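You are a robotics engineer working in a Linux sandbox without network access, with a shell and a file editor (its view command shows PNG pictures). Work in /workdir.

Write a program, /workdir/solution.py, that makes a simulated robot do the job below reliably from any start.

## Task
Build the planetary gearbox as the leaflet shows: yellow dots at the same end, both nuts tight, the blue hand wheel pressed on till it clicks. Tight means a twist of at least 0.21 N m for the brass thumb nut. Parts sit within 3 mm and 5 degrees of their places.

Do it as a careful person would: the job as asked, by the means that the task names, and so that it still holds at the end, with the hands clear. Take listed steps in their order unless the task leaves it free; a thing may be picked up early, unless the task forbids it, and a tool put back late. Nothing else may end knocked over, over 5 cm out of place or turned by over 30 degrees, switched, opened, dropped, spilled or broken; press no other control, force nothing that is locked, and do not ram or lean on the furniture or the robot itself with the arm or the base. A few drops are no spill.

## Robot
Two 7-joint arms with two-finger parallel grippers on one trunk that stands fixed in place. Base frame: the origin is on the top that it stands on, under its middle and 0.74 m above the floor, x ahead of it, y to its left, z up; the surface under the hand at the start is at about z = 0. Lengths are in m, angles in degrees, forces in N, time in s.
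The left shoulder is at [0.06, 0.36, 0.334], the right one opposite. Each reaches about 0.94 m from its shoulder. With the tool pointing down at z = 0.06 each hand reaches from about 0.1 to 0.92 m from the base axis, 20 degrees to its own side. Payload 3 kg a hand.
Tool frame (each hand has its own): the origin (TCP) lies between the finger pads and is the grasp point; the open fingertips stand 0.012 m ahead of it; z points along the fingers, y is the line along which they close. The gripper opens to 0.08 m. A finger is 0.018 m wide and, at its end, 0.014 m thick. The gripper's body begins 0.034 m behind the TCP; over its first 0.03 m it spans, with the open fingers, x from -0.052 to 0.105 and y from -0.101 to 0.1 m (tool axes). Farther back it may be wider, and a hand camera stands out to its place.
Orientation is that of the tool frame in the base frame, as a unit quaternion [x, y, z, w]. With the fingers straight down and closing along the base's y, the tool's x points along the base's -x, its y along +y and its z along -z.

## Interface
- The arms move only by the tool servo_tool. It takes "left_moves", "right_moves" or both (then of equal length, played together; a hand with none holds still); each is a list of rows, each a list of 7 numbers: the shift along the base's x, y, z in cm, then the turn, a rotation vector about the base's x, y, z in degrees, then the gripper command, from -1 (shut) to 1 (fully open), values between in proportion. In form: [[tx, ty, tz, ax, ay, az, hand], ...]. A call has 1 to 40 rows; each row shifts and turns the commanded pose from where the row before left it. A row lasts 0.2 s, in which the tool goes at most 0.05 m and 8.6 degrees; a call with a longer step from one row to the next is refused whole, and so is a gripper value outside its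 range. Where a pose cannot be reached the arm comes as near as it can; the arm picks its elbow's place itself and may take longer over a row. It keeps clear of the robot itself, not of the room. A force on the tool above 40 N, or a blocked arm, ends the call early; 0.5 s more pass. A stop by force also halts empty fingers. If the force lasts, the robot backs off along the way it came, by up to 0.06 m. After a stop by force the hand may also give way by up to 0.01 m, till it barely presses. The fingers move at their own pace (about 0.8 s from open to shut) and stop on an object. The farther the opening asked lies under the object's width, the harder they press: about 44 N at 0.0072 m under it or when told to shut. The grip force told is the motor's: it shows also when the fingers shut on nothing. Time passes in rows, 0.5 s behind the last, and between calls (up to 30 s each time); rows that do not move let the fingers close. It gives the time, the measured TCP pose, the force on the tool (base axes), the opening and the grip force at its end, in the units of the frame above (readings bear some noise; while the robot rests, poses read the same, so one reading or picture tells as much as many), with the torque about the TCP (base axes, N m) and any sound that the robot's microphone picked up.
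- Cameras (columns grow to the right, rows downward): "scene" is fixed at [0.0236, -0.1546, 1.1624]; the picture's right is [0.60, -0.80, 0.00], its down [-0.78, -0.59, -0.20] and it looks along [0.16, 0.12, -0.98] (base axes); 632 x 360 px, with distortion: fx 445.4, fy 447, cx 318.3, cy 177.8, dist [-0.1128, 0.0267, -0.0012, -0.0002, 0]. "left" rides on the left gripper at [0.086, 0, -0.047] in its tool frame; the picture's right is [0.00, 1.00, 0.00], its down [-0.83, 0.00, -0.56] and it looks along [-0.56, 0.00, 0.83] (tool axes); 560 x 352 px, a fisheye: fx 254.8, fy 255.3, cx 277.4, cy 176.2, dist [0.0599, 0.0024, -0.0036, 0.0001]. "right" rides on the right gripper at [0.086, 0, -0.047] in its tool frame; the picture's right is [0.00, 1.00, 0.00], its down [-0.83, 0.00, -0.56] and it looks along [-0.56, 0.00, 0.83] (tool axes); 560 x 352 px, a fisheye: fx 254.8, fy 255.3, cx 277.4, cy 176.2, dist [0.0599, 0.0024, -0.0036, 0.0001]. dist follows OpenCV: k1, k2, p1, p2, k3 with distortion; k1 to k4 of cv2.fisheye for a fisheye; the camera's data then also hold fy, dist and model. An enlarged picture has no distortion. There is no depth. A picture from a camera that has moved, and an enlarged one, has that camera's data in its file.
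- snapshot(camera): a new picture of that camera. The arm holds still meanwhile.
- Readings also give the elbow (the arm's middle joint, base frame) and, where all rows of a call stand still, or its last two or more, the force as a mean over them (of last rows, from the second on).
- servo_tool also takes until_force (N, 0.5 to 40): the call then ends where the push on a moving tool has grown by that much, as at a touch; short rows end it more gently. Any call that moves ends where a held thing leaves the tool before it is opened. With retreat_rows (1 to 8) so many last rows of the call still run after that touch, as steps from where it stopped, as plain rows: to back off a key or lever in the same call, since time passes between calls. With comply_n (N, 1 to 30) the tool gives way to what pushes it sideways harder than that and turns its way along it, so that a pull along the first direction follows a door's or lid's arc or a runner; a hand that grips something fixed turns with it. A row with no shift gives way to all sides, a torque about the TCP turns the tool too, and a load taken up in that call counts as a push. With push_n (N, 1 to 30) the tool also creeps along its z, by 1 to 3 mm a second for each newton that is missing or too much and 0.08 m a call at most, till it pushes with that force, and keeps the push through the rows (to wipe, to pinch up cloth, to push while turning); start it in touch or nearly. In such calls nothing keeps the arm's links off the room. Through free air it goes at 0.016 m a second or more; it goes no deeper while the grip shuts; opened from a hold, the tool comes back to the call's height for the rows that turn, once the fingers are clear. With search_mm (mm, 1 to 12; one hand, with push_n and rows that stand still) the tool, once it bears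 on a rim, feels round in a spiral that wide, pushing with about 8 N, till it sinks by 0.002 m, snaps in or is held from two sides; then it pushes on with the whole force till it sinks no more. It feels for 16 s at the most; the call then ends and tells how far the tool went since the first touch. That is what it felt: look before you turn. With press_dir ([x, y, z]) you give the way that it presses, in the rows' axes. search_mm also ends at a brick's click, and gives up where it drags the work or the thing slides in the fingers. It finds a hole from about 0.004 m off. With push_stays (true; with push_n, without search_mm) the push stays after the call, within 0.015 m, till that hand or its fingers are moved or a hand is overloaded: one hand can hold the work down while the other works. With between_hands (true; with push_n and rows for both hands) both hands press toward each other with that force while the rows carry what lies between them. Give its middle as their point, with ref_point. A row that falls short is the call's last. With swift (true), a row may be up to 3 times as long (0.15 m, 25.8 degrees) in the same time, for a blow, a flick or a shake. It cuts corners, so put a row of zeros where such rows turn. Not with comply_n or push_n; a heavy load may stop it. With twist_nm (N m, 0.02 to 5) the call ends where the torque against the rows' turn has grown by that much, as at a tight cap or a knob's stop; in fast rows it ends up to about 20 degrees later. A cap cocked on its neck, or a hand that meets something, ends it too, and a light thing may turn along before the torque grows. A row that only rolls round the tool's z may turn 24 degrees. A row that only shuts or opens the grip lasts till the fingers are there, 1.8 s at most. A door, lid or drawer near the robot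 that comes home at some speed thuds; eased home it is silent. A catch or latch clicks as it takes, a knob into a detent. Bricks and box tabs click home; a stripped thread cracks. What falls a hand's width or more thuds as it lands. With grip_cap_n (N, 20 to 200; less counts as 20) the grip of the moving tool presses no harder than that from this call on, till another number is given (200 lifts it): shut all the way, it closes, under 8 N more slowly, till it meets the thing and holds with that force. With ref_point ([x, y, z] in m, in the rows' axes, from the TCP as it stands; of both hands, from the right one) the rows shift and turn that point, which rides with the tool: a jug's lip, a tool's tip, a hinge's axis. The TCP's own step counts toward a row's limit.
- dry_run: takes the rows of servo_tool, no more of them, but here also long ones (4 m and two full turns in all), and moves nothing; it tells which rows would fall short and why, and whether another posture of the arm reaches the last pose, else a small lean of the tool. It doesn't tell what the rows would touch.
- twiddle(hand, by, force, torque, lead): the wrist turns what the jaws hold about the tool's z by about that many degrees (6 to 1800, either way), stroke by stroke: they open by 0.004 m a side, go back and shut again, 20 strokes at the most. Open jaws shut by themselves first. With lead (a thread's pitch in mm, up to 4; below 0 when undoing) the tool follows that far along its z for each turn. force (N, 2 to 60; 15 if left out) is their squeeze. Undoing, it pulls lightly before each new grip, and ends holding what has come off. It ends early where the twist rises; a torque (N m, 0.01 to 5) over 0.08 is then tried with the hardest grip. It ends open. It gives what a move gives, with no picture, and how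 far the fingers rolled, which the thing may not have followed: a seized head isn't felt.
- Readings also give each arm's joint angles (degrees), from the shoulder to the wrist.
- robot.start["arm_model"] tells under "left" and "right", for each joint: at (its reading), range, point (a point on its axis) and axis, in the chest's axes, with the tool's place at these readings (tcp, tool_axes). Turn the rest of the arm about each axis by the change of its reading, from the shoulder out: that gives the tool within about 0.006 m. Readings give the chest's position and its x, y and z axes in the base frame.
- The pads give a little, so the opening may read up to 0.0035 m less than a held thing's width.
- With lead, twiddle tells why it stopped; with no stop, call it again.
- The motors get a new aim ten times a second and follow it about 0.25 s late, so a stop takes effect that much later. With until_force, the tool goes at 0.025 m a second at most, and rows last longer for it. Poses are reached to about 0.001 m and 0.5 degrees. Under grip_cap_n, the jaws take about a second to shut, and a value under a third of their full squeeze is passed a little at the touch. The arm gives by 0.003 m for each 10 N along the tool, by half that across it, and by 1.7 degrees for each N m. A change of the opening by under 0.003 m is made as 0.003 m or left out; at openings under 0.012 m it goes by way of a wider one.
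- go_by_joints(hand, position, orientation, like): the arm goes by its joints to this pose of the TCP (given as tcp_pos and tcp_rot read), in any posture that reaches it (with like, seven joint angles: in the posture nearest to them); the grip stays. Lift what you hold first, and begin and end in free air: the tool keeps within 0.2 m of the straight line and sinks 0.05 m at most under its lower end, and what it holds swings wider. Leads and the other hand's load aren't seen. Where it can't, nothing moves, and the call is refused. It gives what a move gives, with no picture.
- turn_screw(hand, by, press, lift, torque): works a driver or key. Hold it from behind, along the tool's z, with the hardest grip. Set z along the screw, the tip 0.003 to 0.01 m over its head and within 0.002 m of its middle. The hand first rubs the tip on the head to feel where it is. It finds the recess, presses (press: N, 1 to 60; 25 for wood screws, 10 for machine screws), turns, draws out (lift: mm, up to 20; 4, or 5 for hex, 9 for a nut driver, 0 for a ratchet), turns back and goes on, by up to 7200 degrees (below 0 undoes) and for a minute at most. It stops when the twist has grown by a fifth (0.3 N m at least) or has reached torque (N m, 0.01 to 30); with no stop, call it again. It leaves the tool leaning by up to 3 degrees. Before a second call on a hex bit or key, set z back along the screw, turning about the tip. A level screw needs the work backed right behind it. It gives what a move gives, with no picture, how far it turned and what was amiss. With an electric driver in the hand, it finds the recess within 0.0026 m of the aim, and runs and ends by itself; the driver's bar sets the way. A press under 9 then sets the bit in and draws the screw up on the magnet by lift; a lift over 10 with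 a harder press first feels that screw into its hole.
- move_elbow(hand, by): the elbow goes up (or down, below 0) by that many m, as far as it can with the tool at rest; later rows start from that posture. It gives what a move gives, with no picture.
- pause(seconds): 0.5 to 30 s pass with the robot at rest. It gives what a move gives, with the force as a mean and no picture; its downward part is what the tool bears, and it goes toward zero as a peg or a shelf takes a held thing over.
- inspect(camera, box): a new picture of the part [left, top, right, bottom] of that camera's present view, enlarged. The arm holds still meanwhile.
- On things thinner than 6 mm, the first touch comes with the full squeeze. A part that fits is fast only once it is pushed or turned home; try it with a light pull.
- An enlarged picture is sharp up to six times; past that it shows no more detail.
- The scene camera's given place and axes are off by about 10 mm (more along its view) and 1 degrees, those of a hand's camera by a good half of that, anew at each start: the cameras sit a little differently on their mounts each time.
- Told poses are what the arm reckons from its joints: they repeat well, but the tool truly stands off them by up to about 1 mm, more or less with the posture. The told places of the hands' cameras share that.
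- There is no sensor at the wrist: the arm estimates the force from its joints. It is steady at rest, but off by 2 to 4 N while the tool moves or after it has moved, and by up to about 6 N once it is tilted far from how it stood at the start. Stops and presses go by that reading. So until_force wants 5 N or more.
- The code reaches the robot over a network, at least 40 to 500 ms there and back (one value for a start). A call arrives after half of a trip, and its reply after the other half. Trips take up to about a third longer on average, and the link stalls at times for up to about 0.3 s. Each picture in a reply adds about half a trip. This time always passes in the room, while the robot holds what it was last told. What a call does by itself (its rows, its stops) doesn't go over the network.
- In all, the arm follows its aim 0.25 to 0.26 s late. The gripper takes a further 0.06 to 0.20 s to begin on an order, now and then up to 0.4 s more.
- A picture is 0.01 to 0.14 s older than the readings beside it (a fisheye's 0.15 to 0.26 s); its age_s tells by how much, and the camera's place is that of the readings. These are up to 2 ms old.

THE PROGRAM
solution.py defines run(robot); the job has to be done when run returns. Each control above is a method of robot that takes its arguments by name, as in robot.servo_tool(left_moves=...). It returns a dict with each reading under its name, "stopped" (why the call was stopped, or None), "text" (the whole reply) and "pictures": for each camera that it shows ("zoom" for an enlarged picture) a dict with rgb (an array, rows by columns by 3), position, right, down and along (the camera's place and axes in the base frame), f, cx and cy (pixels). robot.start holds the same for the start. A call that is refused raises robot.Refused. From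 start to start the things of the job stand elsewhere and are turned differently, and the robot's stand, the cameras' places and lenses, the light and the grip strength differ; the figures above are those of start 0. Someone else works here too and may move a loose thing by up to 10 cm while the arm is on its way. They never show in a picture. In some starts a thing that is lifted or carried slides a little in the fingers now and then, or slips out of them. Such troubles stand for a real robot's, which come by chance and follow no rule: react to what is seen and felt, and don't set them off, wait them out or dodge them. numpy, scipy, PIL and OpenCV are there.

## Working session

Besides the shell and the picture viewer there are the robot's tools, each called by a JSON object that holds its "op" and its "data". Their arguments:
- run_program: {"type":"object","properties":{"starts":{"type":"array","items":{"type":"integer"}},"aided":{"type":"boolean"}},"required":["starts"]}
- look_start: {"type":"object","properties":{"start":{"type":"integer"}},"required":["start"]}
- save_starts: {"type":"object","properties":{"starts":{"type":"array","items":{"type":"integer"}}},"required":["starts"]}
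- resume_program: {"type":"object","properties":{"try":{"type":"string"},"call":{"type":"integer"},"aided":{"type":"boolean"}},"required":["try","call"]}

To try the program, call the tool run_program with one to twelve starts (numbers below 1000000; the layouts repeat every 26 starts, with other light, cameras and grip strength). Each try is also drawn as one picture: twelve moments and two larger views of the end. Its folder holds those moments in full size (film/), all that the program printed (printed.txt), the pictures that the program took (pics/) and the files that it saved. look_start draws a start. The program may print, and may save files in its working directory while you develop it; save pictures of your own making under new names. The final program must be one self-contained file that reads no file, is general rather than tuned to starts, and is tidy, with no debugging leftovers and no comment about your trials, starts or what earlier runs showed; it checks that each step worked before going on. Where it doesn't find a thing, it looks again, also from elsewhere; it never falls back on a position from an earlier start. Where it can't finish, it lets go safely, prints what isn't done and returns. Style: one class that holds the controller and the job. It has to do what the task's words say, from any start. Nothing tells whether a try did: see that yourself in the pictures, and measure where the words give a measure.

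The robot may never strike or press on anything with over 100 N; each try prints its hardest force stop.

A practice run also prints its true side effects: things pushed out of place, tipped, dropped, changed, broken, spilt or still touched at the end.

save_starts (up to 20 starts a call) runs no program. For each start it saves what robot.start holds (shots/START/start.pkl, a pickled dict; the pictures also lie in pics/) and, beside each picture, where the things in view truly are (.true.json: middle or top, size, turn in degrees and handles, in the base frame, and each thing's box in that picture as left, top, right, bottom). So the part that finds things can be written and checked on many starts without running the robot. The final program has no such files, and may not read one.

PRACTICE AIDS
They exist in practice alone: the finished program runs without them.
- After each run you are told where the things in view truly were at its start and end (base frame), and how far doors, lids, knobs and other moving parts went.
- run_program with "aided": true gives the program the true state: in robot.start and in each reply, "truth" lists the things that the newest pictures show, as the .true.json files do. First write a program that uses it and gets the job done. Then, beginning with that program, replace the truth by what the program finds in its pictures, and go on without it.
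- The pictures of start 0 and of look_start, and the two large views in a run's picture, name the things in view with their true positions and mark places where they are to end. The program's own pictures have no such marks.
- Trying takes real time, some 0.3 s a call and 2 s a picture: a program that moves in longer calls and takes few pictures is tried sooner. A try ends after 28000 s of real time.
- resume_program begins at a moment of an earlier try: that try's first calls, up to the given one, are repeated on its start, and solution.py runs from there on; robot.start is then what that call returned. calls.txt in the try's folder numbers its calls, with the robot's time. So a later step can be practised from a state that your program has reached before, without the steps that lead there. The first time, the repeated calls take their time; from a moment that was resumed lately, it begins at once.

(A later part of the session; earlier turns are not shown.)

```bash
cd /workdir; cat src/a_head.py src/b_motion.py
```

```text
"""Builds the planetary gearbox of the leaflet with two arms and their hand cameras.

Parts are found by fitting their edges to enlarged pictures. Before each part goes
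on, the same camera measures both the part in the fingers and the base under it.
Lengths are in m and angles in degrees, but the shapes of the parts are in mm.
"""
from types import SimpleNamespace

import cv2
import numpy as np
from scipy import ndimage
from scipy.optimize import least_squares
from scipy.spatial.distance import cdist
from scipy.spatial.transform import Rotation

MM = 0.001
HANDS = ('left', 'right')


# ---------------------------------------------------------------- geometry

def turn(axis, degrees):
    """Rotation matrices about a base axis."""
    a = np.radians(np.asarray(degrees, float))
    i, j = {'x': (1, 2), 'y': (2, 0), 'z': (0, 1)}[axis]
    m = np.tile(np.eye(3), a.shape + (1, 1))
    m[..., i, i] = m[..., j, j] = np.cos(a)
    m[..., j, i] = np.sin(a)
    m[..., i, j] = -np.sin(a)
    return m


def frame(position=(0, 0, 0), rotation=np.eye(3)):
    """Poses as 4 x 4 matrices."""
    shape = np.broadcast_shapes(np.shape(position)[:-1], np.shape(rotation)[:-2])
    pose = np.tile(np.eye(4), shape + (1, 1))
    pose[..., :3, :3], pose[..., :3, 3] = rotation, position
    return pose


def upright(position, yaw=0.0):
    return frame(position, turn('z', yaw))


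def on_table(pose):
    return upright(pose[:3, 3] * [1, 1, 0], yaw_of(pose))


def pointing_down(position, yaw=0.0, lean=0.0):
    """Tool poses; at yaw 0 the camera looks along +x, and lean turns it downward."""
    return frame(position, turn('z', yaw) @ turn('y', 180.0 + np.asarray(lean)))


def shifted(pose, by):
    return frame(pose[..., :3, 3] + by, pose[..., :3, :3])


def swung(pose, degrees):
    """Poses turned about the upright through their own origin."""
    return frame(pose[:3, 3], turn('z', degrees) @ pose[:3, :3])


def raised(pose, by):
    return shifted(pose, [0, 0, by])


def nudged(pose, step):
    """A pose shifted along its own axes and turned about them (radians)."""
    return pose @ frame(step[:3], Rotation.from_rotvec(step[3:]).as_matrix())


def difference(a, b):
    """The step for nudged() that leads from pose a to pose b."""
    d = inverse(a) @ b
    return np.r_[d[:3, 3], Rotation.from_matrix(d[:3, :3]).as_rotvec()]


def inverse(pose):
    return np.linalg.inv(pose)


def transposed(m):
    return np.swapaxes(m, -1, -2)


def carry(pose, points):
    return points @ transposed(pose[..., :3, :3]) + pose[..., None, :3, 3]


def yaw_of(pose):
    return np.degrees(np.arctan2(-pose[..., 0, 1], pose[..., 1, 1]))


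def length(v):
    return np.linalg.norm(v, axis=-1)


def unit(v):
    return v / (length(v)[..., None] + 1e-12)


def heading(degrees):
    a = np.radians(degrees)
    return np.stack([np.cos(a), np.sin(a), 0 * a], -1)


def apart(a, b):
    """Level distance between two poses."""
    return length(a[..., :2, 3] - b[..., :2, 3])


def lattice(*axes):
    return np.stack(np.meshgrid(*axes, indexing='ij'), -1).reshape(-1, len(axes)).astype(float)


# ---------------------------------------------------------------- the parts

ALWAYS, NEAR, FAR = 0, 1, -1  # on which side of a part an edge shows


def circle(radius, z, at=(0, 0), side=ALWAYS, span=(0, 360), count=40):
    """Edge samples: point, tangent and side."""
    a = span[0] + (np.arange(count) + 0.5) / count * (span[1] - span[0])
    return np.c_[(heading(a) * radius + [*at, z]) * MM, heading(a + 90), np.full(count, side)]


def line(a, b, z, side=ALWAYS, count=12):
    a, b = np.array([*a, z]) * MM, np.array([*b, z]) * MM
    points = a + (np.arange(count)[:, None] + 0.5) / count * (b - a)
    return np.c_[points, np.tile([*unit(b - a), side], (count, 1))]


def shape(edges, columns, **more):
    """A part: its edges, and the upright columns (x, y, radius, foot, top) that fill it."""
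    columns = np.array(columns, float) * MM
    return SimpleNamespace(edges=np.concatenate(edges), columns=columns, height=columns[:, 4].max(),
                           radius=(length(columns[:, :2]) + columns[:, 2]).max(), **more)


POSTS = ((70, 0), (-62, 0))
PINS = [tuple(27 * heading(a)[:2]) for a in (0, 120, 240)]
PLATE = ((89.8, -54.8), (89.8, 54.8), (-89.8, 54.8), (-89.8, -54.8))
BRIDGE_EDGES = [circle(4.5, 8, (53, 0), count=20),
                circle(11.4, 7.8, POSTS[0], FAR, (-110, 110), 16), circle(11.4, 7.8, POSTS[1], FAR, (70, 290), 16),
                circle(11.4, 0.3, POSTS[0], NEAR, (-110, 110), 16), circle(11.4, 0.3, POSTS[1], NEAR, (70, 290), 16),
                *[line(a, b, z, side) for z, side in ((7.8, FAR), (0.3, NEAR)) for a, b in (
                    ((34, -9.9), (62, -9.9)), ((62, 9.9), (34, 9.9)),
                    ((-54, -9.9), (-34, -9.9)), ((-34, 9.9), (-54, 9.9)))],
                *[circle(4.2, 7, post, count=12) for post in POSTS]]
BRIDGE_COLUMNS = [(x, 0, 11.4, 0, 8) for x in (-62, -51, -40, -29, 29, 39, 49, 60, 70)]
RING_EDGES = [circle(48.3, 9.7, count=80), circle(48.3, 0.5, side=NEAR, count=80), circle(44.2, 10, count=80)]
RING_COLUMNS = [(0, 0, 48.5, 20, 24.3)]

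# Redness, blueness and brightness against the table: the usual values, and how far they may stray.
TINTS = {
    'yellow': ((0.09, -0.32, -0.1), (0.08, 0.14, 0.9)),
    'brass': ((0.15, -0.3, -0.2), (0.12, 0.14, 1.3)),
    'orange': ((0.32, -0.15, -0.2), (0.15, 0.11, 0.9)),
    'red': ((0.52, -0.03, -0.6), (0.25, 0.1, 0.9)),
    'green': ((-0.28, -0.25, -0.7), (0.18, 0.16, 1.0)),
    'blue': ((-0.22, 0.18, -0.1), (0.13, 0.12, 1.0)),
    'white': ((0, 0, 0.2), (0.05, 0.07, 0.65)),
    'grey': ((0, 0.02, -0.35), (0.06, 0.08, 0.6)),
    'steel': ((0, 0, 0.2), (0.05, 0.1, 1.2)),
    'black': ((0, 0, -1.4), (0.08, 0.12, 0.9)),
}

# mark: height, then circles (x, y, radius) by which a part is spotted on the table.
# tints: radii of rings round the mark, and their colours.
# grip: width between the pads, and height of the TCP over the part's foot.
PARTS = {
    'base': shape(
        [circle(6.1, 14, (74.5, -36), count=32), circle(4, 43.6, count=20),
         *[circle(4, 30.6, pin, count=20) for pin in PINS], *[circle(3.0, 98.8, post, count=16) for post in POSTS],
         *[line(PLATE[i - 1], PLATE[i], z, side, 30) for i in range(4) for z, side in ((12.8, FAR), (3.6, NEAR))]],
        [(0, 0, 4, 0, 45), *[(*pin, 4, 0, 32) for pin in PINS], *[(*post, 4, 0, 99) for post in POSTS],
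         *[(x, y, 12, 0, 12) for x, y in lattice(np.linspace(-79, 79, 9), np.linspace(-44, 44, 5))]],
        mark=(14, (74.5, -36), (6.1,)), tints=((3, 'yellow'), (11, 'black')), count=1),
    'sun gear': shape(
        [circle(7.1, 19), circle(4.5, 18.8), circle(7.4, 10, side=NEAR), circle(9.5, 9.8)],
        [(0, 0, 7.4, 0, 19), (0, 0, 13.5, 0, 8)],
        mark=(19, (0, 0), (7.3, 4.4)), tints=((5.9, 'yellow'),), count=1, grip=(14.8, 23.5)),
    'planet gear': shape(
        [circle(8.7, 19), circle(4.6, 18.9), circle(9, 10, side=NEAR), circle(12.3, 10)],
        [(0, 0, 9, 0, 19), (0, 0, 16.5, 0, 8)],
        mark=(19, (0, 0), (8.8, 4.4)), tints=((6.6, 'orange'),), count=6, grip=(18, 23.5)),
    'lower ring gear': shape(
        [*RING_EDGES, circle(9.5, 43.3), circle(2.8, 63.8, count=12)],
        [*RING_COLUMNS, (0, 0, 13.5, 34, 41), (0, 0, 4, 43, 64)],
        mark=(10, (0, 0), (48.3,)), tints=((46.2, 'white'),), count=1, grip=(8, 57.5)),
    'spacer sleeve': shape(
        [circle(8.8, 25), circle(5.5, 25.4), circle(4.3, 24.2), circle(8.8, 0.4, side=NEAR)],
        [(0, 0, 8.8, 0, 25.4)],
        mark=(25, (0, 0), (8.8, 4.8)), tints=((7.1, 'steel'),), count=4, grip=(17.6, 28)),
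    'pin bridge': shape(
        [*BRIDGE_EDGES, circle(14, 8), *[circle(4, 25.2, pin, count=12) for pin in PINS],
         *[circle(32, z, side=side, span=(a, a + 130), count=24)
           for a in (25, 205) for z, side in ((7.8, FAR), (0.3, NEAR))]],
        [*BRIDGE_COLUMNS, (0, 0, 32, 0, 8), *[(*pin, 4, 0, 26) for pin in PINS]],
        mark=(8, (53, 0), (4.5,)), tints=((2, 'yellow'), (7.5, 'grey')), count=1, grip=(64, 14)),
    'upper ring gear': shape(
        [*RING_EDGES, circle(6.2, 53.3), circle(12.5, 24.3)],
        [*RING_COLUMNS, (0, 0, 7.5, 24, 53.3)],
        mark=(10, (0, 0), (48.3,)), tints=((46.2, 'green'),), count=1, grip=(15, 47)),
    'bearing bridge': shape(
        [*BRIDGE_EDGES, circle(17.6, 7.5), circle(10.4, 2.7),
         *[circle(23.7, z, side=side, span=(a, a + 120), count=24)
           for a in (30, 210) for z, side in ((7.8, FAR), (0.3, NEAR))]],
        [*BRIDGE_COLUMNS, (0, 0, 23.7, 0, 2.5)],
        mark=(8, (53, 0), (4.5,)), tints=((2, 'yellow'), (7.5, 'red')), count=1, grip=(47.4, 14)),
    'ball bearing': shape(
        [circle(17.3, 10.8), circle(14.5, 11), circle(10.5, 11), circle(7.7, 10.8), circle(17.5, 0.4, side=NEAR)],
        [(0, 0, 17.5, 0, 11)],
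        mark=(11, (0, 0), (17.3, 14.5, 10.5, 7.7)), tints=((16, 'steel'),), count=1, grip=(35, 18)),
    'thumb nut': shape(
        [circle(12.9, 15), circle(4.3, 15), circle(13.7, 5.3, side=NEAR)],
        [(0, 0, 14, 5, 15)],
        mark=(15, (0, 0), (13.4, 4.3)), tints=((9, 'brass'),), count=2, grip=(28, 17)),
    'hand wheel': shape(
        [circle(19.2, 19, side=FAR, count=60), circle(19.3, 18, side=NEAR), circle(19.5, 0.5, side=NEAR, count=60)],
        [(0, 0, 20, 0, 19.5)],
        mark=(19, (0, 0), (19.4,)), tints=((12, 'blue'),), count=1, grip=(39, 17)),
}

# The leaflet's steps: the part, its places on the base, the height of its foot when it is home and
# when it first meets what it goes onto, and how far it may be left to slide where the hand has no room.
STEPS = [SimpleNamespace(kind=kind, seat=upright(np.array([*place, home]) * MM),
                         entry=(entry - home) * MM, slide=slide * MM)
         for kind, places, home, entry, slide in (
             ('sun gear', [(0, 0)], 14, 45, 12),
             ('planet gear', PINS, 14, 32, 0),
             ('lower ring gear', [(0, 0)], 14, 32, 0),
             ('spacer sleeve', POSTS, 14, 99, 32),
             ('pin bridge', [(0, 0)], 39.1, 99, 0),
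             ('planet gear', PINS, 47.1, 66, 0),
             ('upper ring gear', [(0, 0)], 47.1, 66, 0),
             ('spacer sleeve', POSTS, 47.1, 99, 4),
             ('bearing bridge', [(0, 0)], 72.2, 101, 0),
             ('ball bearing', [(0, 0)], 74.9, 101, 0),
             ('thumb nut', POSTS, 79.9, 99, 0),
             ('hand wheel', [(0, 0)], 86.6, 101, 0))
         for place in places]
OVER_TABLE, OVER_POSTS = 0.08, 0.125  # heights of a part's foot from which it is lowered
PITCH, THREAD = 1.25 * MM, 8 * MM  # of the posts' thread: its pitch, and how far a nut runs down it
FREE_END = {'thumb nut': THREAD + 2.5 * MM, 'hand wheel': 10 * MM}  # heights at which these stop sliding
GIVE = 0.3 * MM  # how far the arm gives for each N
TIGHT = 0.3  # N m: the 0.21 asked for, and a margin for the error of the wrist's reading
DETOUR = 9.0  # what it costs to set a part down on its way, against the strain of awkward grips


# ---------------------------------------------------------------- the robot

JOINT_AXES = 'zyzyzyz'
CAMERA_TURN = np.array([[0, -0.8273, -0.5617], [1, 0, 0], [0, -0.5617, 0.8273]])
PARKED = np.array([0, -40, 0, 100, 0, 80, -30.0])

# Balls that cover an arm: link (7 is the tool), centre in that link's frame, radius.
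ARM_BALLS = np.array([
    *[(0, 0, y, 0, 0.06) for y in (-0.075, 0, 0.075)], (1, 0, 0, 0.11, 0.062), (1, 0, 0, 0.17, 0.06),
    (1, 0, 0, 0.23, 0.06), (2, 0.03, 0, -0.03, 0.06), *[(3, 0, y, 0, 0.056) for y in (-0.06, 0, 0.06)],
    (3, -0.06, 0, 0.06, 0.06), (3, -0.0825, 0, 0.12, 0.06), (4, 0, 0, -0.19, 0.06),
    *[(4, 0, y, z, r) for s in (-1, 1)
      for y, z, r in ((0.05 * s, -0.15, 0.04), (0.075 * s, -0.08, 0.035), (0.08 * s, 0, 0.05))],
    (5, 0, 0, 0, 0.055), (5, -0.088, 0, -0.01, 0.046), (5, -0.088, 0, 0.04, 0.046),
    (7, 0, 0, -0.125, 0.046), (7, 0, 0, -0.09, 0.036),
    *[(7, 0, y, z, 0.032) for y in (-0.072, -0.04, 0.04, 0.072) for z in (-0.085, -0.125)]])
ARM_LINKS = ARM_BALLS[:, 0].astype(int)

# Points on the gripper's body, its side box and its camera, and on one finger with the jaws shut.
BODY_POINTS = MM * np.concatenate([
    lattice(np.linspace(-16, 16, 5), np.linspace(-98, 98, 25), [-35]),
    lattice([-21, 21], np.linspace(-101, 101, 26), [-44, -60]),
    lattice([-10, 0, 10], [-102, 102], [-44, -60]),
    lattice([-52, -44, -36, -28], [-16, -8, 0, 8, 16], [-46]), lattice([-52], [-16, 0, 16], [-62, -82]),
    [(x, y, z) for y in (-13, -4, 4, 13)
     for x, z in ((69, -62), (76, -57), (84, -52), (91, -47), (98, -57), (105, -68), (84, -82))],
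    [(x, 0, -95 + x / 2.4) for x in range(30, 70, 7)]])
FINGER_POINTS = MM * np.concatenate([
    lattice(np.linspace(-9, 9, 5), np.linspace(0, 14, 4), [12]), lattice([-9, 0, 9], [0, 7, 14], [-5]),
    lattice([-10, 0, 10], [20], [-16]), lattice([-10, 0, 10], [12, 26], [-27])])

# Balls that cover the mast, and the foot of an arm (from the ground under its shoulder).
MAST_BALLS = np.array([(0, 0, 0.01, 0.055), (0, 0, 0.04, 0.053), (-0.05, 0, 0.95, 0.13),
                       *[(x, y, 0.105, 0.018) for x in np.linspace(-0.07, 0.058, 7) for y in (-0.015, 0.015)],
                       *[(-0.02 * z, 0, z, 0.026) for z in np.arange(0.13, 0.85, 0.03)]])
FOOT_BALLS = np.array([(0, 0, 0, 0.075), (0, 0, 0.04, 0.068), *[(0, 0, z, 0.059) for z in (0.08, 0.12, 0.16, 0.2, 0.24, 0.28)],
                       *[(x, y, 0.02, 0.055) for x in (-0.05, -0.1) for y in (-0.04, 0.04)], (-0.06, 0, 0.08, 0.06)])

# The map of the table top: corner, cell size and number of cells along x and y.
MAP_CORNER, MAP_CELL, MAP_SHAPE = np.array([0.0, -1.0]), 0.0025, (296, 680)
MAP_POINTS = lattice(*[MAP_CORNER[i] + MAP_CELL * np.arange(MAP_SHAPE[i]) for i in (0, 1)], [0]).reshape(*MAP_SHAPE, 3)
MAP_X, MAP_Y = MAP_POINTS[..., 0], MAP_POINTS[..., 1]
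MAP_MIDDLE = (np.abs(MAP_X - 0.27) < 0.17) & (np.abs(MAP_Y + 0.08) < 0.36)


# Where each hand first looks at the table.
SURVEY = {'left': [(0.17, 0.3), (0.46, 0.3), (0.46, 0.03), (0.17, 0.03)],
          'right': [(0.17, -0.24), (0.46, -0.24), (0.46, -0.5), (0.15, -0.52), (0.42, -0.74)]}


Stuck = RuntimeError


class GearboxBuilder:
    """The controller of both arms, and the job."""

    def __init__(self, robot):
        self.robot = robot
        self.now = robot.start
        self.random = np.random.default_rng(0)
        self.arms = {hand: self.arm_of(hand) for hand in HANDS}
        self.loose = []      # parts seen on the table
        self.fitted = []     # (kind, pose on the base) of what is built
        self.base = None
        self.seen, self.bare = np.zeros((2, *MAP_SHAPE), bool)
        self.clutter = None  # distances to whatever is neither table nor a part
        self.views = []      # the wide views of the table
        self.last_seen = []  # where a part went missing
        self.refused = []    # (hand, posture) that did not work for the present step
        self.wall_x, self.wall_y = 0.70, -0.52
< truncated lines 321-394 >
...rn np.minimum(joints - limits[:, 0], limits[:, 1] - joints).min(-1)

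    def rates(self, hand, joints):
        """How the tool shifts and turns (0.3 m to the radian) with each joint, for rows of joint angles."""
        poses = self.link_poses(hand, joints)
        axes = np.stack([poses[:, i, :3, 'xyz'.index(name)] for i, name in enumerate(JOINT_AXES)], 1)
        return np.concatenate([np.cross(axes, poses[:, 7:, :3, 3] - poses[:, :7, :3, 3]), 0.3 * axes], 2)

    def agility(self, hand, joints):
        """How far postures are from one in which the tool cannot move some way."""
        rates = self.rates(hand, joints)
        return np.sqrt(np.abs(np.linalg.eigvalsh(transposed(rates) @ rates)[:, 0]))

    def follow(self, hand, joints, pose):
        """The posture near another that reaches a pose close by; the last joint takes what it can."""
        ease = np.array([1, 1, 1, 1, 1, 1, 10]) * self.arms[hand].signs
        for _ in range(3):
            tool = self.link_poses(hand, joints)[0, 7]
            miss = np.r_[(pose - tool)[:3, 3], 0.3 * tool[:3, :3] @ difference(tool, pose)[3:]]
            joints = joints + np.abs(ease) * np.degrees(np.linalg.pinv(self.rates(hand, joints)[0].T * ease) @ miss)
        return joints

    def usable(self, hand, joints):
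        """Which postures are sound and unlike those that were refused."""
        joints = np.atleast_2d(joints)
        good = (joints[:, 5] < 140) & (joints[:, 3] > 32) & (self.agility(hand, joints) > 0.05)
        for side, bad in self.refused:
            good &= (side != hand) | (length(joints - bad) > 25)
        return good

    # ------------------------------------------------------------ clearance

    @staticmethod
    def other(hand):
        return HANDS[1 - HANDS.index(hand)]

    @staticmethod
    def hand_points(opening):
        finger = FINGER_POINTS + [0, opening / 2, 0]
        return np.concatenate([BODY_POINTS, finger, finger * [1, -1, 1]])

    @staticmethod
    def columns_of(kind, pose):
        """The columns of a part that stands at a pose."""
        columns = PARTS[kind].columns
        feet = carry(pose, columns[:, [0, 1, 3]])
        return np.c_[feet[:, :2], columns[:, 2], feet[:, 2], feet[:, 2] + columns[:, 4] - columns[:, 3]]

    def columns(self, without=None):
        """The columns of all known parts."""
        things = [(part.kind, part.pose) for part in self.loose if part is not without]
        if self.base is not None:
            things += [('base', self.base)] + [(kind, self.base @ seat) for kind, seat in self.fitted]
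        return np.concatenate([np.empty((0, 5))] + [self.columns_of(*thing) for thing in things])

    def ball_centres(self, poses):
        links = poses[:, ARM_LINKS]
        return np.einsum('nkij,kj->nki', links[..., :3, :3], ARM_BALLS[:, 1:4]) + links[..., :3, 3]

    def robot_balls(self, hand, other_joints=None):
        """Balls that cover what this hand's arm must keep off: mast, feet and the other arm."""
        other = self.other(hand)
        poses = self.link_poses(other, self.joints(other) if other_joints is None else other_joints)
        gripper = carry(poses[0, 7], np.array([[0, -0.06, -0.03], [0, 0, -0.03], [0, 0.06, -0.03], [0.07, 0, -0.06]]))
        feet = [FOOT_BALLS + [*self.arms[side].shoulder[:2], 0, 0] for side in HANDS]
        return np.concatenate([MAST_BALLS, np.c_[self.ball_centres(poses)[0], ARM_BALLS[:, 4]],
                               np.c_[gripper, np.full(4, 0.055)], *feet])

    @staticmethod
    def ball_gap(points, radii, balls):
        """Least gap between balls and each row of points."""
        flat = points.reshape(-1, 3)
        reach = balls[:, 3:] + np.max(radii) + 0.06
        balls = balls[((balls[:, :3] > flat.min(0) - reach) & (balls[:, :3] < flat.max(0) + reach)).all(1)]
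        if not len(balls):
            return np.full(len(points), 0.06)
        return ((cdist(flat, balls[:, :3]) - balls[:, 3]).min(1).reshape(points.shape[:2]) - radii).min(1)

    @staticmethod
    def column_gap(points, radii, columns):
        """Least gap between columns, taken as reaching down to the table, and each row of points."""
        flat = points.reshape(-1, 3)
        reach = np.max(radii) + 0.06
        low, high = flat.min(0) - reach, flat.max(0) + reach
        columns = columns[((columns[:, :2] + columns[:, 2:3] > low[:2]) & (columns[:, :2] - columns[:, 2:3] < high[:2])).all(1)
                          & (columns[:, 4] > low[2])]
        if not len(columns):
            return np.full(len(points), 0.06)
        beside, above = cdist(flat[:, :2], columns[:, :2]) - columns[:, 2], flat[:, 2:] - columns[:, 4]
        gap = np.where((beside > 0) & (above > 0), np.hypot(beside, above), np.maximum(beside, above))
        return (gap.min(1).reshape(points.shape[:2]) - radii).min(1)

    def robot_gap(self, hand, points, radii, other_joints=None):
        """Least gap between each row of points and the rest of the robot, less the room that it keeps round itself."""
        balls = self.robot_balls(hand, other_joints)
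        balls[len(MAST_BALLS):, 3] += 0.01
        feet = np.array([[*arm.shoulder[:2], 0.1, 0, 0.155] for arm in self.arms.values()])
        return np.minimum(self.ball_gap(points, radii, balls), self.column_gap(points, radii, feet))

    def room_gap(self, points, radii):
        """Least gap between the walls or the clutter on the table and each row of points."""
        x, y, z = np.moveaxis(points, -1, 0)
        gap = np.minimum(np.minimum(self.wall_x - x, x + 0.45), y - self.wall_y)
        if self.clutter is None:
            near = np.minimum(z - 0.12, np.maximum((z - 1.3 * (x - 0.46)) / 1.64, z - 0.3))
        else:
            cells = (points.reshape(-1, 3) - [*MAP_CORNER, 0]).T / (2 * MAP_CELL)
            near = ndimage.map_coordinates(self.clutter, cells, order=1, mode='nearest').reshape(z.shape)
            near += np.maximum(np.maximum(z - 0.4, -x), 0)
        return (np.minimum(gap, near) - radii).min(1)

    def hand_gap(self, hand, poses, opening, columns, other_joints=None):
        """Gaps of the gripper at some poses: to the parts, and to the room and the robot."""
        points = carry(poses, self.hand_points(opening))
        table = points[:, :len(BODY_POINTS), 2].min(1)
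        robot = self.robot_gap(hand, points, 0, other_joints)
        return np.minimum(self.column_gap(points, 0, columns), table), np.minimum(self.room_gap(points, 0), robot)

    def arm_gap(self, hand, joints, other_joints=None):
        """Gap of the arm's links to the room, the parts and the rest of the robot."""
        centres, radii = self.ball_centres(self.link_poses(hand, joints)), ARM_BALLS[:, 4]
        moving, outer, inner = ARM_LINKS > 1, ARM_LINKS > 3, ARM_LINKS < 2
        own = length(centres[:, outer, None] - centres[:, None, inner]) - radii[outer, None] - radii[inner]
        return np.min([self.room_gap(centres[:, moving], radii[moving]), own.min((1, 2)) - 0.018,
                       self.robot_gap(hand, centres[:, moving], radii[moving], other_joints),
                       self.column_gap(centres[:, outer], radii[outer], self.columns()) + 0.02,
                       (centres[..., 2] - radii).min(1) - 0.02], 0)

    def travel_gap(self, hand, joints):
        """Gap of the whole arm and its load in free air."""
        arm = self.arms[hand]
        tools = self.link_poses(hand, joints)[:, 7]
        points = self.hand_points(arm.opening)[::3]
        if arm.load:
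            columns = PARTS[arm.load.kind].columns
            rim = columns[:, None, :3] * [1, 1, 0] + columns[:, None, 2:3] * heading(np.arange(0, 360, 30))
            points = np.r_[points, carry(arm.load.pose, rim.reshape(-1, 3))]
        points = carry(tools, points)
        return np.min([self.arm_gap(hand, joints), self.room_gap(points, 0), points[..., 2].min(1) - 0.05,
                       self.robot_gap(hand, points, 0),
                       self.column_gap(points, 0, self.columns())], 0)

    # ------------------------------------------------------------ planning

    def posture(self, hand, poses, other_joints=None):
        """The best (cost, joints) at the first pose from which the arm can follow the others, or None."""
        first = trail = cost = None
        for pose in poses:
            joints = self.solutions(hand, pose)
            joints = joints[self.usable(hand, joints)]
            if len(joints):
                gap = self.arm_gap(hand, joints, other_joints)
                joints, gap = joints[gap > 0.008], gap[gap > 0.008]
            if not len(joints):
                return None
            strain = (np.clip(1 - self.limit_room(hand, joints) / 20, 0, 1) ** 2
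                      + 2 * np.clip(1 - gap / 0.04, 0, 1) ** 2 + np.clip(1 - joints[:, 3] / 70, 0, 1)
                      + 3 * np.clip(1 - self.agility(hand, joints) / 0.1, 0, 1) ** 2)
            if first is None:
                first, trail = joints, joints
                cost = (strain + length(joints[:, [0, 2, 4]] * [0.3, 1, 1]) / 150
                        + length(joints - self.joints(hand)) / 500)
                continue
            steps = cdist(trail, joints)
            nearest, fits = steps.argmin(1), steps.min(1) < 40
            if not fits.any():
                return None
            first, trail, cost = first[fits], joints[nearest][fits], (cost + strain[nearest] / len(poses))[fits]
        return cost.min(), first[cost.argmin()]

    def way_is_free(self, hand, a, b):
        count = int(np.abs(b - a).max() / 2.5) + 3
        gap = self.travel_gap(hand, np.linspace(a, b, count))
        tips = self.link_poses(hand, np.linspace(a, b, count))[:, 7, :3, 3]
        straight = length(np.cross(tips - tips[0], unit(tips[-1] - tips[0]))).max() < 0.17
        wanted = np.minimum(0.02, np.minimum(gap[0] + 0.15 * length(tips - tips[0]),
                                             gap[-1] + 0.15 * length(tips - tips[-1])) - 0.004)
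        return (gap > wanted).all() and straight and tips[:, 2].min() > tips[[0, -1], 2].min() - 0.04

    def route(self, hand, goal, direct=True):
        """Postures that lead to the goal through free air, or None."""
        start = self.joints(hand)
        if direct and self.way_is_free(hand, start, goal):
            return [goal]
        from_start, to_goal = [[start]], [[goal]]
        for attempt in range(160):
            spread = min(attempt / 60, 1.0)
            ends = [side[self.random.integers(len(side))][-1] for side in (from_start, to_goal)]
            share = 0.5 + spread * self.random.uniform(-0.5, 0.5)
            via = ends[0] + share * (ends[1] - ends[0]) + spread * self.random.normal(0, 20, 7) * (attempt % 2)
            if not attempt % 2:
                tips = self.link_poses(hand, [*ends, via])[:, 7]
                place = tips[0, :3, 3] + share * (tips[1, :3, 3] - tips[0, :3, 3]) + spread * self.random.normal(0, 0.08, 3)
                place[2] = tips[:2, 2, 3].min() + 0.02 + 0.3 * spread * self.random.random()
                options = self.solutions(hand, frame(place, tips[2, :3, :3]))
                if not len(options):
                    continue
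                via = options[length(options - via).argmin()]
            if self.limit_room(hand, via) < 3 or not self.usable(hand, via)[0] or self.travel_gap(hand, via)[0] < 0.02:
                continue
            links = []
            for side in (from_start, to_goal):
                nearest = sorted(side, key=lambda way: length(way[-1] - via) + 60 * len(way))[:2]
                way = next((way for way in nearest if self.way_is_free(hand, way[-1], via)), None)
                if way:
                    links.append(way + [via])
                    side.append(links[-1])
            if len(links) == 2:
                return links[0][1:] + links[1][-2::-1]
        return None

    # ------------------------------------------------------------ moving

    def take_reply(self, hand, reply):
        """Keeps a move's readings, and tells why it was stopped, if it was."""
        self.now = reply
        if reply['stopped']:
            self.arms[hand].aim = self.tool(hand)
        return reply['stopped']

    def travel(self, hand, goal):
        """Takes the arm through free air to a posture, and tells whether it got there."""
        for attempt in range(4):
            if np.abs(goal - self.joints(hand)).max() < 0.5:
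                return True
            route = self.route(hand, goal, direct=attempt == 0)
            if route is None:
                break
            try:
                for joints in route:
                    pose = self.link_poses(hand, joints)[0, 7]
                    reply = self.robot.go_by_joints(
                        hand=hand, position=pose[:3, 3].tolist(), like=joints.tolist(),
                        orientation=Rotation.from_matrix(pose[:3, :3]).as_quat().tolist())
                    self.arms[hand].aim = pose
                    if self.take_reply(hand, reply):
                        self.refused += [(hand, joints), (hand, goal)]
                        return False
                return True
            except self.robot.Refused:
                self.refused.append((hand, joints))
        self.refused.append((hand, goal))
        return False

    def can_reach(self, hand, pose):
        """Asks the robot whether the tool can go straight to a pose from the present posture."""
        reply = self.robot.dry_run(**{hand + '_moves': self.rows(hand, pose, 0.1)})
        if 'fall short' in reply['text']:
            self.refused.append((hand, self.joints(hand)))
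        return 'fall short' not in reply['text']

    def rows(self, hand, pose, speed=0.15):
        """Rows that take the commanded pose straight to another."""
        arm = self.arms[hand]
        shift = pose[:3, 3] - arm.aim[:3, 3]
        twist = Rotation.from_matrix(pose[:3, :3] @ arm.aim[:3, :3].T).as_rotvec(degrees=True)
        count = int(np.clip(np.ceil(max(length(shift) / (0.2 * speed), length(twist) / 8)), 1, 36))
        return [[*(100 * shift / count).tolist(), *(twist / count).tolist(), arm.opening / 0.04 - 1]] * count

    def still(self, hand, count):
        return [[0] * 6 + [self.arms[hand].opening / 0.04 - 1]] * count

    def servo(self, hand, rows, **options):
        """Plays rows, and tells why they were stopped, if they were."""
        arm = self.arms[hand]
        for row in rows:
            arm.aim = frame(arm.aim[:3, 3] + np.array(row[:3]) / 100,
                            Rotation.from_rotvec(row[3:6], degrees=True).as_matrix() @ arm.aim[:3, :3])
        return self.take_reply(hand, self.robot.servo_tool(**{hand + '_moves': rows}, **options))

    def move(self, hand, pose, speed=0.15, rest=0, **options):
        return self.servo(hand, self.rows(hand, pose, speed) + self.still(hand, rest), **options)

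    def park(self, hand):
        return np.abs(self.joints(hand) - PARKED).max() < 8 or self.travel(hand, PARKED)
```

```bash
cd /workdir; sed -n 20,100p src/b_motion.py; cat src/c_vision.py
```

```text
        self.refused = []    # (hand, posture) that did not work for the present step
        self.wall_x, self.wall_y = 0.70, -0.52

    def note(self, *words):
        pass

    # ------------------------------------------------------------ kinematics

    def arm_of(self, hand):
        """Link lengths, camera and state of one arm."""
        model = self.now['arm_model'][hand]
        points = np.array(model['point'] + [model['tcp']]) + self.now['chest position']
        axes, signs, links = np.eye(3), [], []
        for i, name in enumerate(JOINT_AXES):
            signs.append(np.sign(axes[:, 'xyz'.index(name)] @ model['axis'][i]))
            axes = axes @ turn(name, signs[i] * model['at'][i])
            links.append(axes.T @ (points[i + 1] - points[i]))
        lens = self.now['pictures'][hand]
        offset = (lens['position'] - self.now[hand + '_tcp_pos']) @ self.camera_axes(lens) @ CAMERA_TURN.T
        return SimpleNamespace(
            shoulder=points[0], signs=np.array(signs), links=np.array(links), limits=np.array(model['range']),
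            tool=axes.T @ np.array(model['tool_axes']).T, lens=lens, told_mount=frame(offset, CAMERA_TURN),
            mount=frame(offset, CAMERA_TURN), aim=self.tool(hand), opening=0.08, load=None)

    def tool(self, hand):
        return frame(self.now[hand + '_tcp_pos'], Rotation.from_quat(self.now[hand + '_tcp_rot']).as_matrix())

    def joints(self, hand):
        return np.array(self.now[hand + '_joint angles'])

    def link_poses(self, hand, joints):
        """Poses of the seven links and the tool, for rows of joint angles."""
        arm = self.arms[hand]
        angles = np.atleast_2d(joints) * arm.signs
        axes, point, poses = np.eye(3), arm.shoulder, []
        for i, name in enumerate(JOINT_AXES):
            axes = axes @ turn(name, angles[:, i])
            poses.append(frame(point, axes))
            point = point + axes @ arm.links[i]
        return np.stack(poses + [frame(point, axes @ arm.tool)], 1)

    def solutions(self, hand, pose):
        """All postures that reach a tool pose, for a fine sweep of the last joint."""
        arm = self.arms[hand]
        upper, fore = arm.links[1] + arm.links[2], arm.links[3] + arm.links[4]
        roll = np.arange(*arm.limits[6], 2.0) * arm.signs[6]
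        flange = pose[:3, :3] @ arm.tool.T
        wrist = flange @ turn('z', -roll)
        span = pose[:3, 3] - flange @ arm.links[6] - wrist @ arm.links[5] - arm.shoulder
        a, b = length(upper), length(fore)
        with np.errstate(invalid='ignore', divide='ignore'):
            elbow = np.degrees(np.arccos((length(span) ** 2 - a * a - b * b) / (2 * a * b))
                               + np.arctan2(upper[0], upper[2]) - np.arctan2(fore[0], fore[2]))
            bend = turn('y', elbow)
            own, span, pin = unit(upper + bend @ fore), unit(span), wrist[:, :, 1]
            along, slant = (bend[:, :, 2] * own).sum(1), (pin * span).sum(1)
            across = pin - slant[:, None] * span
            swing = np.arccos(-along * slant / (np.sqrt(1 - along ** 2) * length(across)))[:, None]
            own_side, across, found = unit(bend[:, :, 2] - along[:, None] * own), unit(across), []
            for way in (1, -1):
                side = np.cos(swing) * across + way * np.sin(swing) * np.cross(span, across)
                top = (np.stack([span, side, np.cross(span, side)], 2)
                       @ np.stack([own, own_side, np.cross(own, own_side)], 1))
                rest = transposed(top @ bend) @ wrist
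                for flip in (1, -1):
                    found.append(np.c_[np.degrees(np.c_[
                        np.arctan2(flip * top[:, 1, 2], flip * top[:, 0, 2]), flip * np.arccos(top[:, 2, 2]),
                        np.arctan2(flip * top[:, 2, 1], -flip * top[:, 2, 0]), np.radians(elbow),
                        np.arctan2(-rest[:, 0, 1], rest[:, 1, 1]), np.arctan2(-rest[:, 2, 0], rest[:, 2, 2])]), roll])
            middle = arm.limits.mean(1)
            joints = (np.concatenate(found) * arm.signs - middle + 180) % 360 - 180 + middle
            return joints[self.limit_room(hand, joints) > 1.5]

    def limit_room(self, hand, joints):
        limits = self.arms[hand].limits
        return np.minimum(joints - limits[:, 0], limits[:, 1] - joints).min(-1)

    def rates(self, hand, joints):
        """How the tool shifts and turns (0.3 m to the radian) with each joint, for rows of joint angles."""
        poses = self.link_poses(hand, joints)
        axes = np.stack([poses[:, i, :3, 'xyz'.index(name)] for i, name in enumerate(JOINT_AXES)], 1)
    # ------------------------------------------------------------ pictures

    @staticmethod
    def camera_axes(picture):
        return np.c_[picture['right'], picture['down'], picture['along']]

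    def pixels(self, hand, tool, points):
        """Where points lie in the whole (fisheye) picture of a hand's camera."""
        lens = self.arms[hand].lens
        seen = carry(inverse(tool @ self.arms[hand].mount), points)
        off = np.arctan2(length(seen[..., :2]), seen[..., 2])
        off = off * np.polyval([*lens['dist'][3::-1], 1], np.minimum(off, 1.4) ** 2)
        return off[..., None] * unit(seen[..., :2]) * [lens['f'], lens['fy']] + [lens['cx'], lens['cy']]

    def look(self, hand, centre, radius):
        """An enlarged picture of a ball of space."""
        arm, tool = self.arms[hand], self.tool(hand)
        size = np.array(arm.lens['rgb'].shape[1::-1])
        middle = self.pixels(hand, tool, np.array([centre]))[0]
        half = np.clip(arm.lens['f'] * np.arctan2(radius, length((tool @ arm.mount)[:3, 3] - centre)), 40, 150)
        middle = np.clip(middle, [half + 30, half], size - [half + 30, half])
        reply = self.robot.inspect(camera=hand, box=[int(v) for v in (*(middle - half), *(middle + half))])
        picture = reply['pictures']['zoom']
        tool = frame(self.tool(hand)[:3, 3], self.camera_axes(picture) @ CAMERA_TURN.T)
        return SimpleNamespace(hand=hand, tool=tool, rgb=picture['rgb'].astype(np.float32), f=picture['f'],
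                               centre=np.array([picture['cx'], picture['cy']]), opening=self.now[hand + '_width'],
                               joints={side: self.joints(side) for side in HANDS})

    def camera(self, view):
        return view.tool @ self.arms[view.hand].mount

    def project(self, view, points):
        seen = carry(inverse(self.camera(view)), points)
        return view.f * seen[..., :2] / np.maximum(seen[..., 2:], 0.01) + view.centre

    def on_level(self, view, pixel, z):
        """The point at height z that a pixel shows."""
        camera = self.camera(view)
        ray = camera[:3, :3] @ [*((pixel - view.centre) / view.f), 1]
        return camera[:3, 3] + ray * (z - camera[2, 3]) / min(ray[2], -0.05)

    def scale(self, view, point):
        """Pixels to the metre at a point."""
        return view.f / max(carry(inverse(self.camera(view)), point[None])[0, 2], 0.02)

    @staticmethod
    def sample(image, pixels, outside=0.0):
        pixels = pixels.astype(np.float32)
        return cv2.remap(image, pixels[..., 0], pixels[..., 1], cv2.INTER_LINEAR, borderValue=[outside] * 4)

    @staticmethod
    def slopes(image, blur):
        """Edge directions as doubled angles, of length one at a clear edge and zero on plain ground."""
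        smooth = cv2.GaussianBlur(image, (0, 0), blur)
        u, v = cv2.Sobel(smooth, -1, 1, 0), cv2.Sobel(smooth, -1, 0, 1)
        uu, vv, uv = (u * u).sum(2), (v * v).sum(2), (u * v).sum(2)
        floor = 8 * np.nanmedian((uu + vv)[::3, ::3]) + 20
        return np.nan_to_num(np.dstack([uu - vv, 2 * uv]) / (uu + vv + floor)[..., None])

    def from_above(self, view, z, corner, cell, cells):
        """The picture laid onto the level z, with x along its rows; NaN where it shows nothing."""
        grid = lattice(corner[0] + cell * np.arange(cells[0]), corner[1] + cell * np.arange(cells[1]), [z])
        middle = self.on_level(view, np.array(view.rgb.shape[1::-1]) / 2, z)
        smooth = cv2.GaussianBlur(view.rgb, (0, 0), max(0.4 * cell * self.scale(view, middle), 0.3))
        return self.sample(smooth, self.project(view, grid).reshape(*cells, 2), np.nan)

    # ------------------------------------------------------------ fitting shapes

    def visible_edges(self, view, kind, pose, blockers=()):
        """The edge samples of a part that this view can show."""
        edges, eye = PARTS[kind].edges, self.camera(view)[:3, 3]
        points = carry(pose, edges[:, :3])
        rays = eye - points
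        facing = (np.cross(edges[:, 3:6], [0, 0, 1]) @ pose[:3, :3].T * rays).sum(1)
        pixels = self.project(view, points)
        keep = ((edges[:, 6] * facing >= 0) & (pixels > 4).all(1)
                & (pixels < np.array(view.rgb.shape[1::-1]) - 5).all(1))
        tips = carry(view.tool, np.array([[0, s * (view.opening / 2 + y), z] for s in (-1, 1)
                                          for y, z in ((0.009, 0.003), (0.016, -0.015))]))
        fingers = np.c_[tips[:, :2], np.full(4, 0.0105), tips[:, 2] - 0.01, tips[:, 2] + 0.01]
        own = self.columns_of(kind, pose) + [0, 0, -0.0008, 0.0005, -0.0005]
        for x, y, radius, foot, top in np.concatenate([own[own[:, 4] > own[:, 3] + 0.012], fingers, *blockers]):
            enter, leave = [np.clip((z - points[:, 2]) / rays[:, 2], 0, 1) for z in (foot, top)]
            away = [x, y] - points[:, :2]
            nearest = np.clip((away * rays[:, :2]).sum(1) / (length(rays[:, :2]) ** 2 + 1e-12), enter, leave)
            keep &= (leave <= enter) | (length(away - nearest[:, None] * rays[:, :2]) > radius)
        return edges[keep]

    def outline(self, view, edges, pose):
        """Pixels and normals of edge samples."""
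        pixels = self.project(view, carry(pose, edges[:, :3]))
        along = unit(self.project(view, carry(pose, edges[:, :3] + 1e-4 * edges[:, 3:6])) - pixels)
        return pixels, along[:, ::-1] * [1, -1]

    def search(self, view, kind, guesses, reach, grain, blockers=()):
        """Slides each guess over the picture by up to reach, and gives the pose whose edges fit best."""
        middle = carry(guesses[0], PARTS[kind].edges[:, :3]).mean(0)
        scale = self.scale(view, middle)
        step = max(grain * scale, 1.0)
        slopes = self.slopes(view.rgb, step)
        shifts = lattice(*[step * np.arange(-int(reach * scale / step), int(reach * scale / step) + 1)] * 2)
        best, found = -1.0, guesses[0]
        for guess in guesses:
            edges = self.visible_edges(view, kind, guess, blockers)
            if len(edges) < 12:
                continue
            pixels, normals = self.outline(view, edges, guess)
            doubled = np.c_[normals[:, 0] ** 2 - normals[:, 1] ** 2, 2 * normals.prod(1)]
            scores = (self.sample(slopes, shifts[:, None] + pixels) * doubled).sum((1, 2)) / (len(edges) + 20)
            if scores.max() > best:
                middle = carry(guess, edges[:, :3]).mean(0)
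                target = self.on_level(view, self.project(view, middle[None])[0] + shifts[scores.argmax()], middle[2])
                best, found = scores.max(), shifted(guess, target - middle)
        return found

    def edge_offsets(self, view, pixels, normals, width):
        """How far along each normal the nearest clear edge lies, and how clear it is."""
        steps = np.arange(-width - 1.5, width + 1.6, 0.5)
        points = pixels[:, None] + steps[:, None] * normals[:, None]
        along = normals[:, None, ::-1] * [1, -1]
        profile = np.mean([self.sample(view.rgb, points + k * along) for k in (-3, -1.5, 0, 1.5, 3)], 0)
        slope, steps = length(profile[:, 3:] - profile[:, :-3]), (steps[3:] + steps[:-3]) / 2
        peaks = (slope[:, 1:-1] >= slope[:, :-2]) & (slope[:, 1:-1] > slope[:, 2:])
        best = (peaks * slope[:, 1:-1] * np.exp(-(steps[1:-1] / width) ** 2)).argmax(1)
        rows = np.arange(len(pixels))
        before, peak, after = (slope[rows, best + k] for k in range(3))
        offsets = steps[best + 1] + np.clip(0.25 * (before - after) / np.minimum(before - 2 * peak + after, -1e-6), -0.5, 0.5)
        noise = np.median(length(view.rgb[::4, 2::4][:, :-1] - view.rgb[::4, ::4][:, :-1])) * 0.45 + 0.5
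        return offsets, np.clip(peak / noise / 3 - 0.5, 0, 1) * peaks[rows, best]

    def refine(self, view, kind, pose, spread, prior=None, blockers=(), width=1.5 * MM):
        """Fits a pose to the picture's edges.

        spread tells how far (m and degrees, on the part's axes) it may lie from the prior.
        Gives the pose, the share of the edges that were found and the weight matrix of the fit.
        """
        prior = pose if prior is None else prior
        stiffness = np.diag(1 / np.r_[spread[:3], np.radians(spread[3:])] ** 2)
        fit = SimpleNamespace(kind=kind, pose=pose, support=0.0, weight=np.zeros((6, 6)))
        scale = self.scale(view, carry(pose, PARTS[kind].edges[:, :3]).mean(0))
        fine = max(1.5, 0.3 * MM * scale)
        for reach in np.geomspace(max(width * scale, fine), fine, 5):
            edges = self.visible_edges(view, kind, fit.pose, blockers)
            if len(edges) < 12:
                return fit
            pixels, normals = self.outline(view, edges, fit.pose)
            offsets, clear = self.edge_offsets(view, pixels, normals, reach)
            slopes = np.stack([((self.project(view, carry(nudged(fit.pose, step), edges[:, :3])) - pixels)
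                                * normals).sum(1) / 1e-5 for step in 1e-5 * np.eye(6)], 1)
            step, strayed = np.zeros(6), difference(prior, fit.pose)
            for _ in range(4):
                misses = (offsets - slopes @ step) / (reach / 2)
                weights = clear / (1 + misses ** 2) ** 2 / reach ** 2
                fit.weight = slopes.T @ (weights[:, None] * slopes)
                step = np.linalg.solve(fit.weight + stiffness, slopes.T @ (weights * offsets) - stiffness @ strayed)
            fit.pose = nudged(fit.pose, step)
            fit.support = np.mean(clear * (np.abs(misses) < 1.8))
        return fit
```

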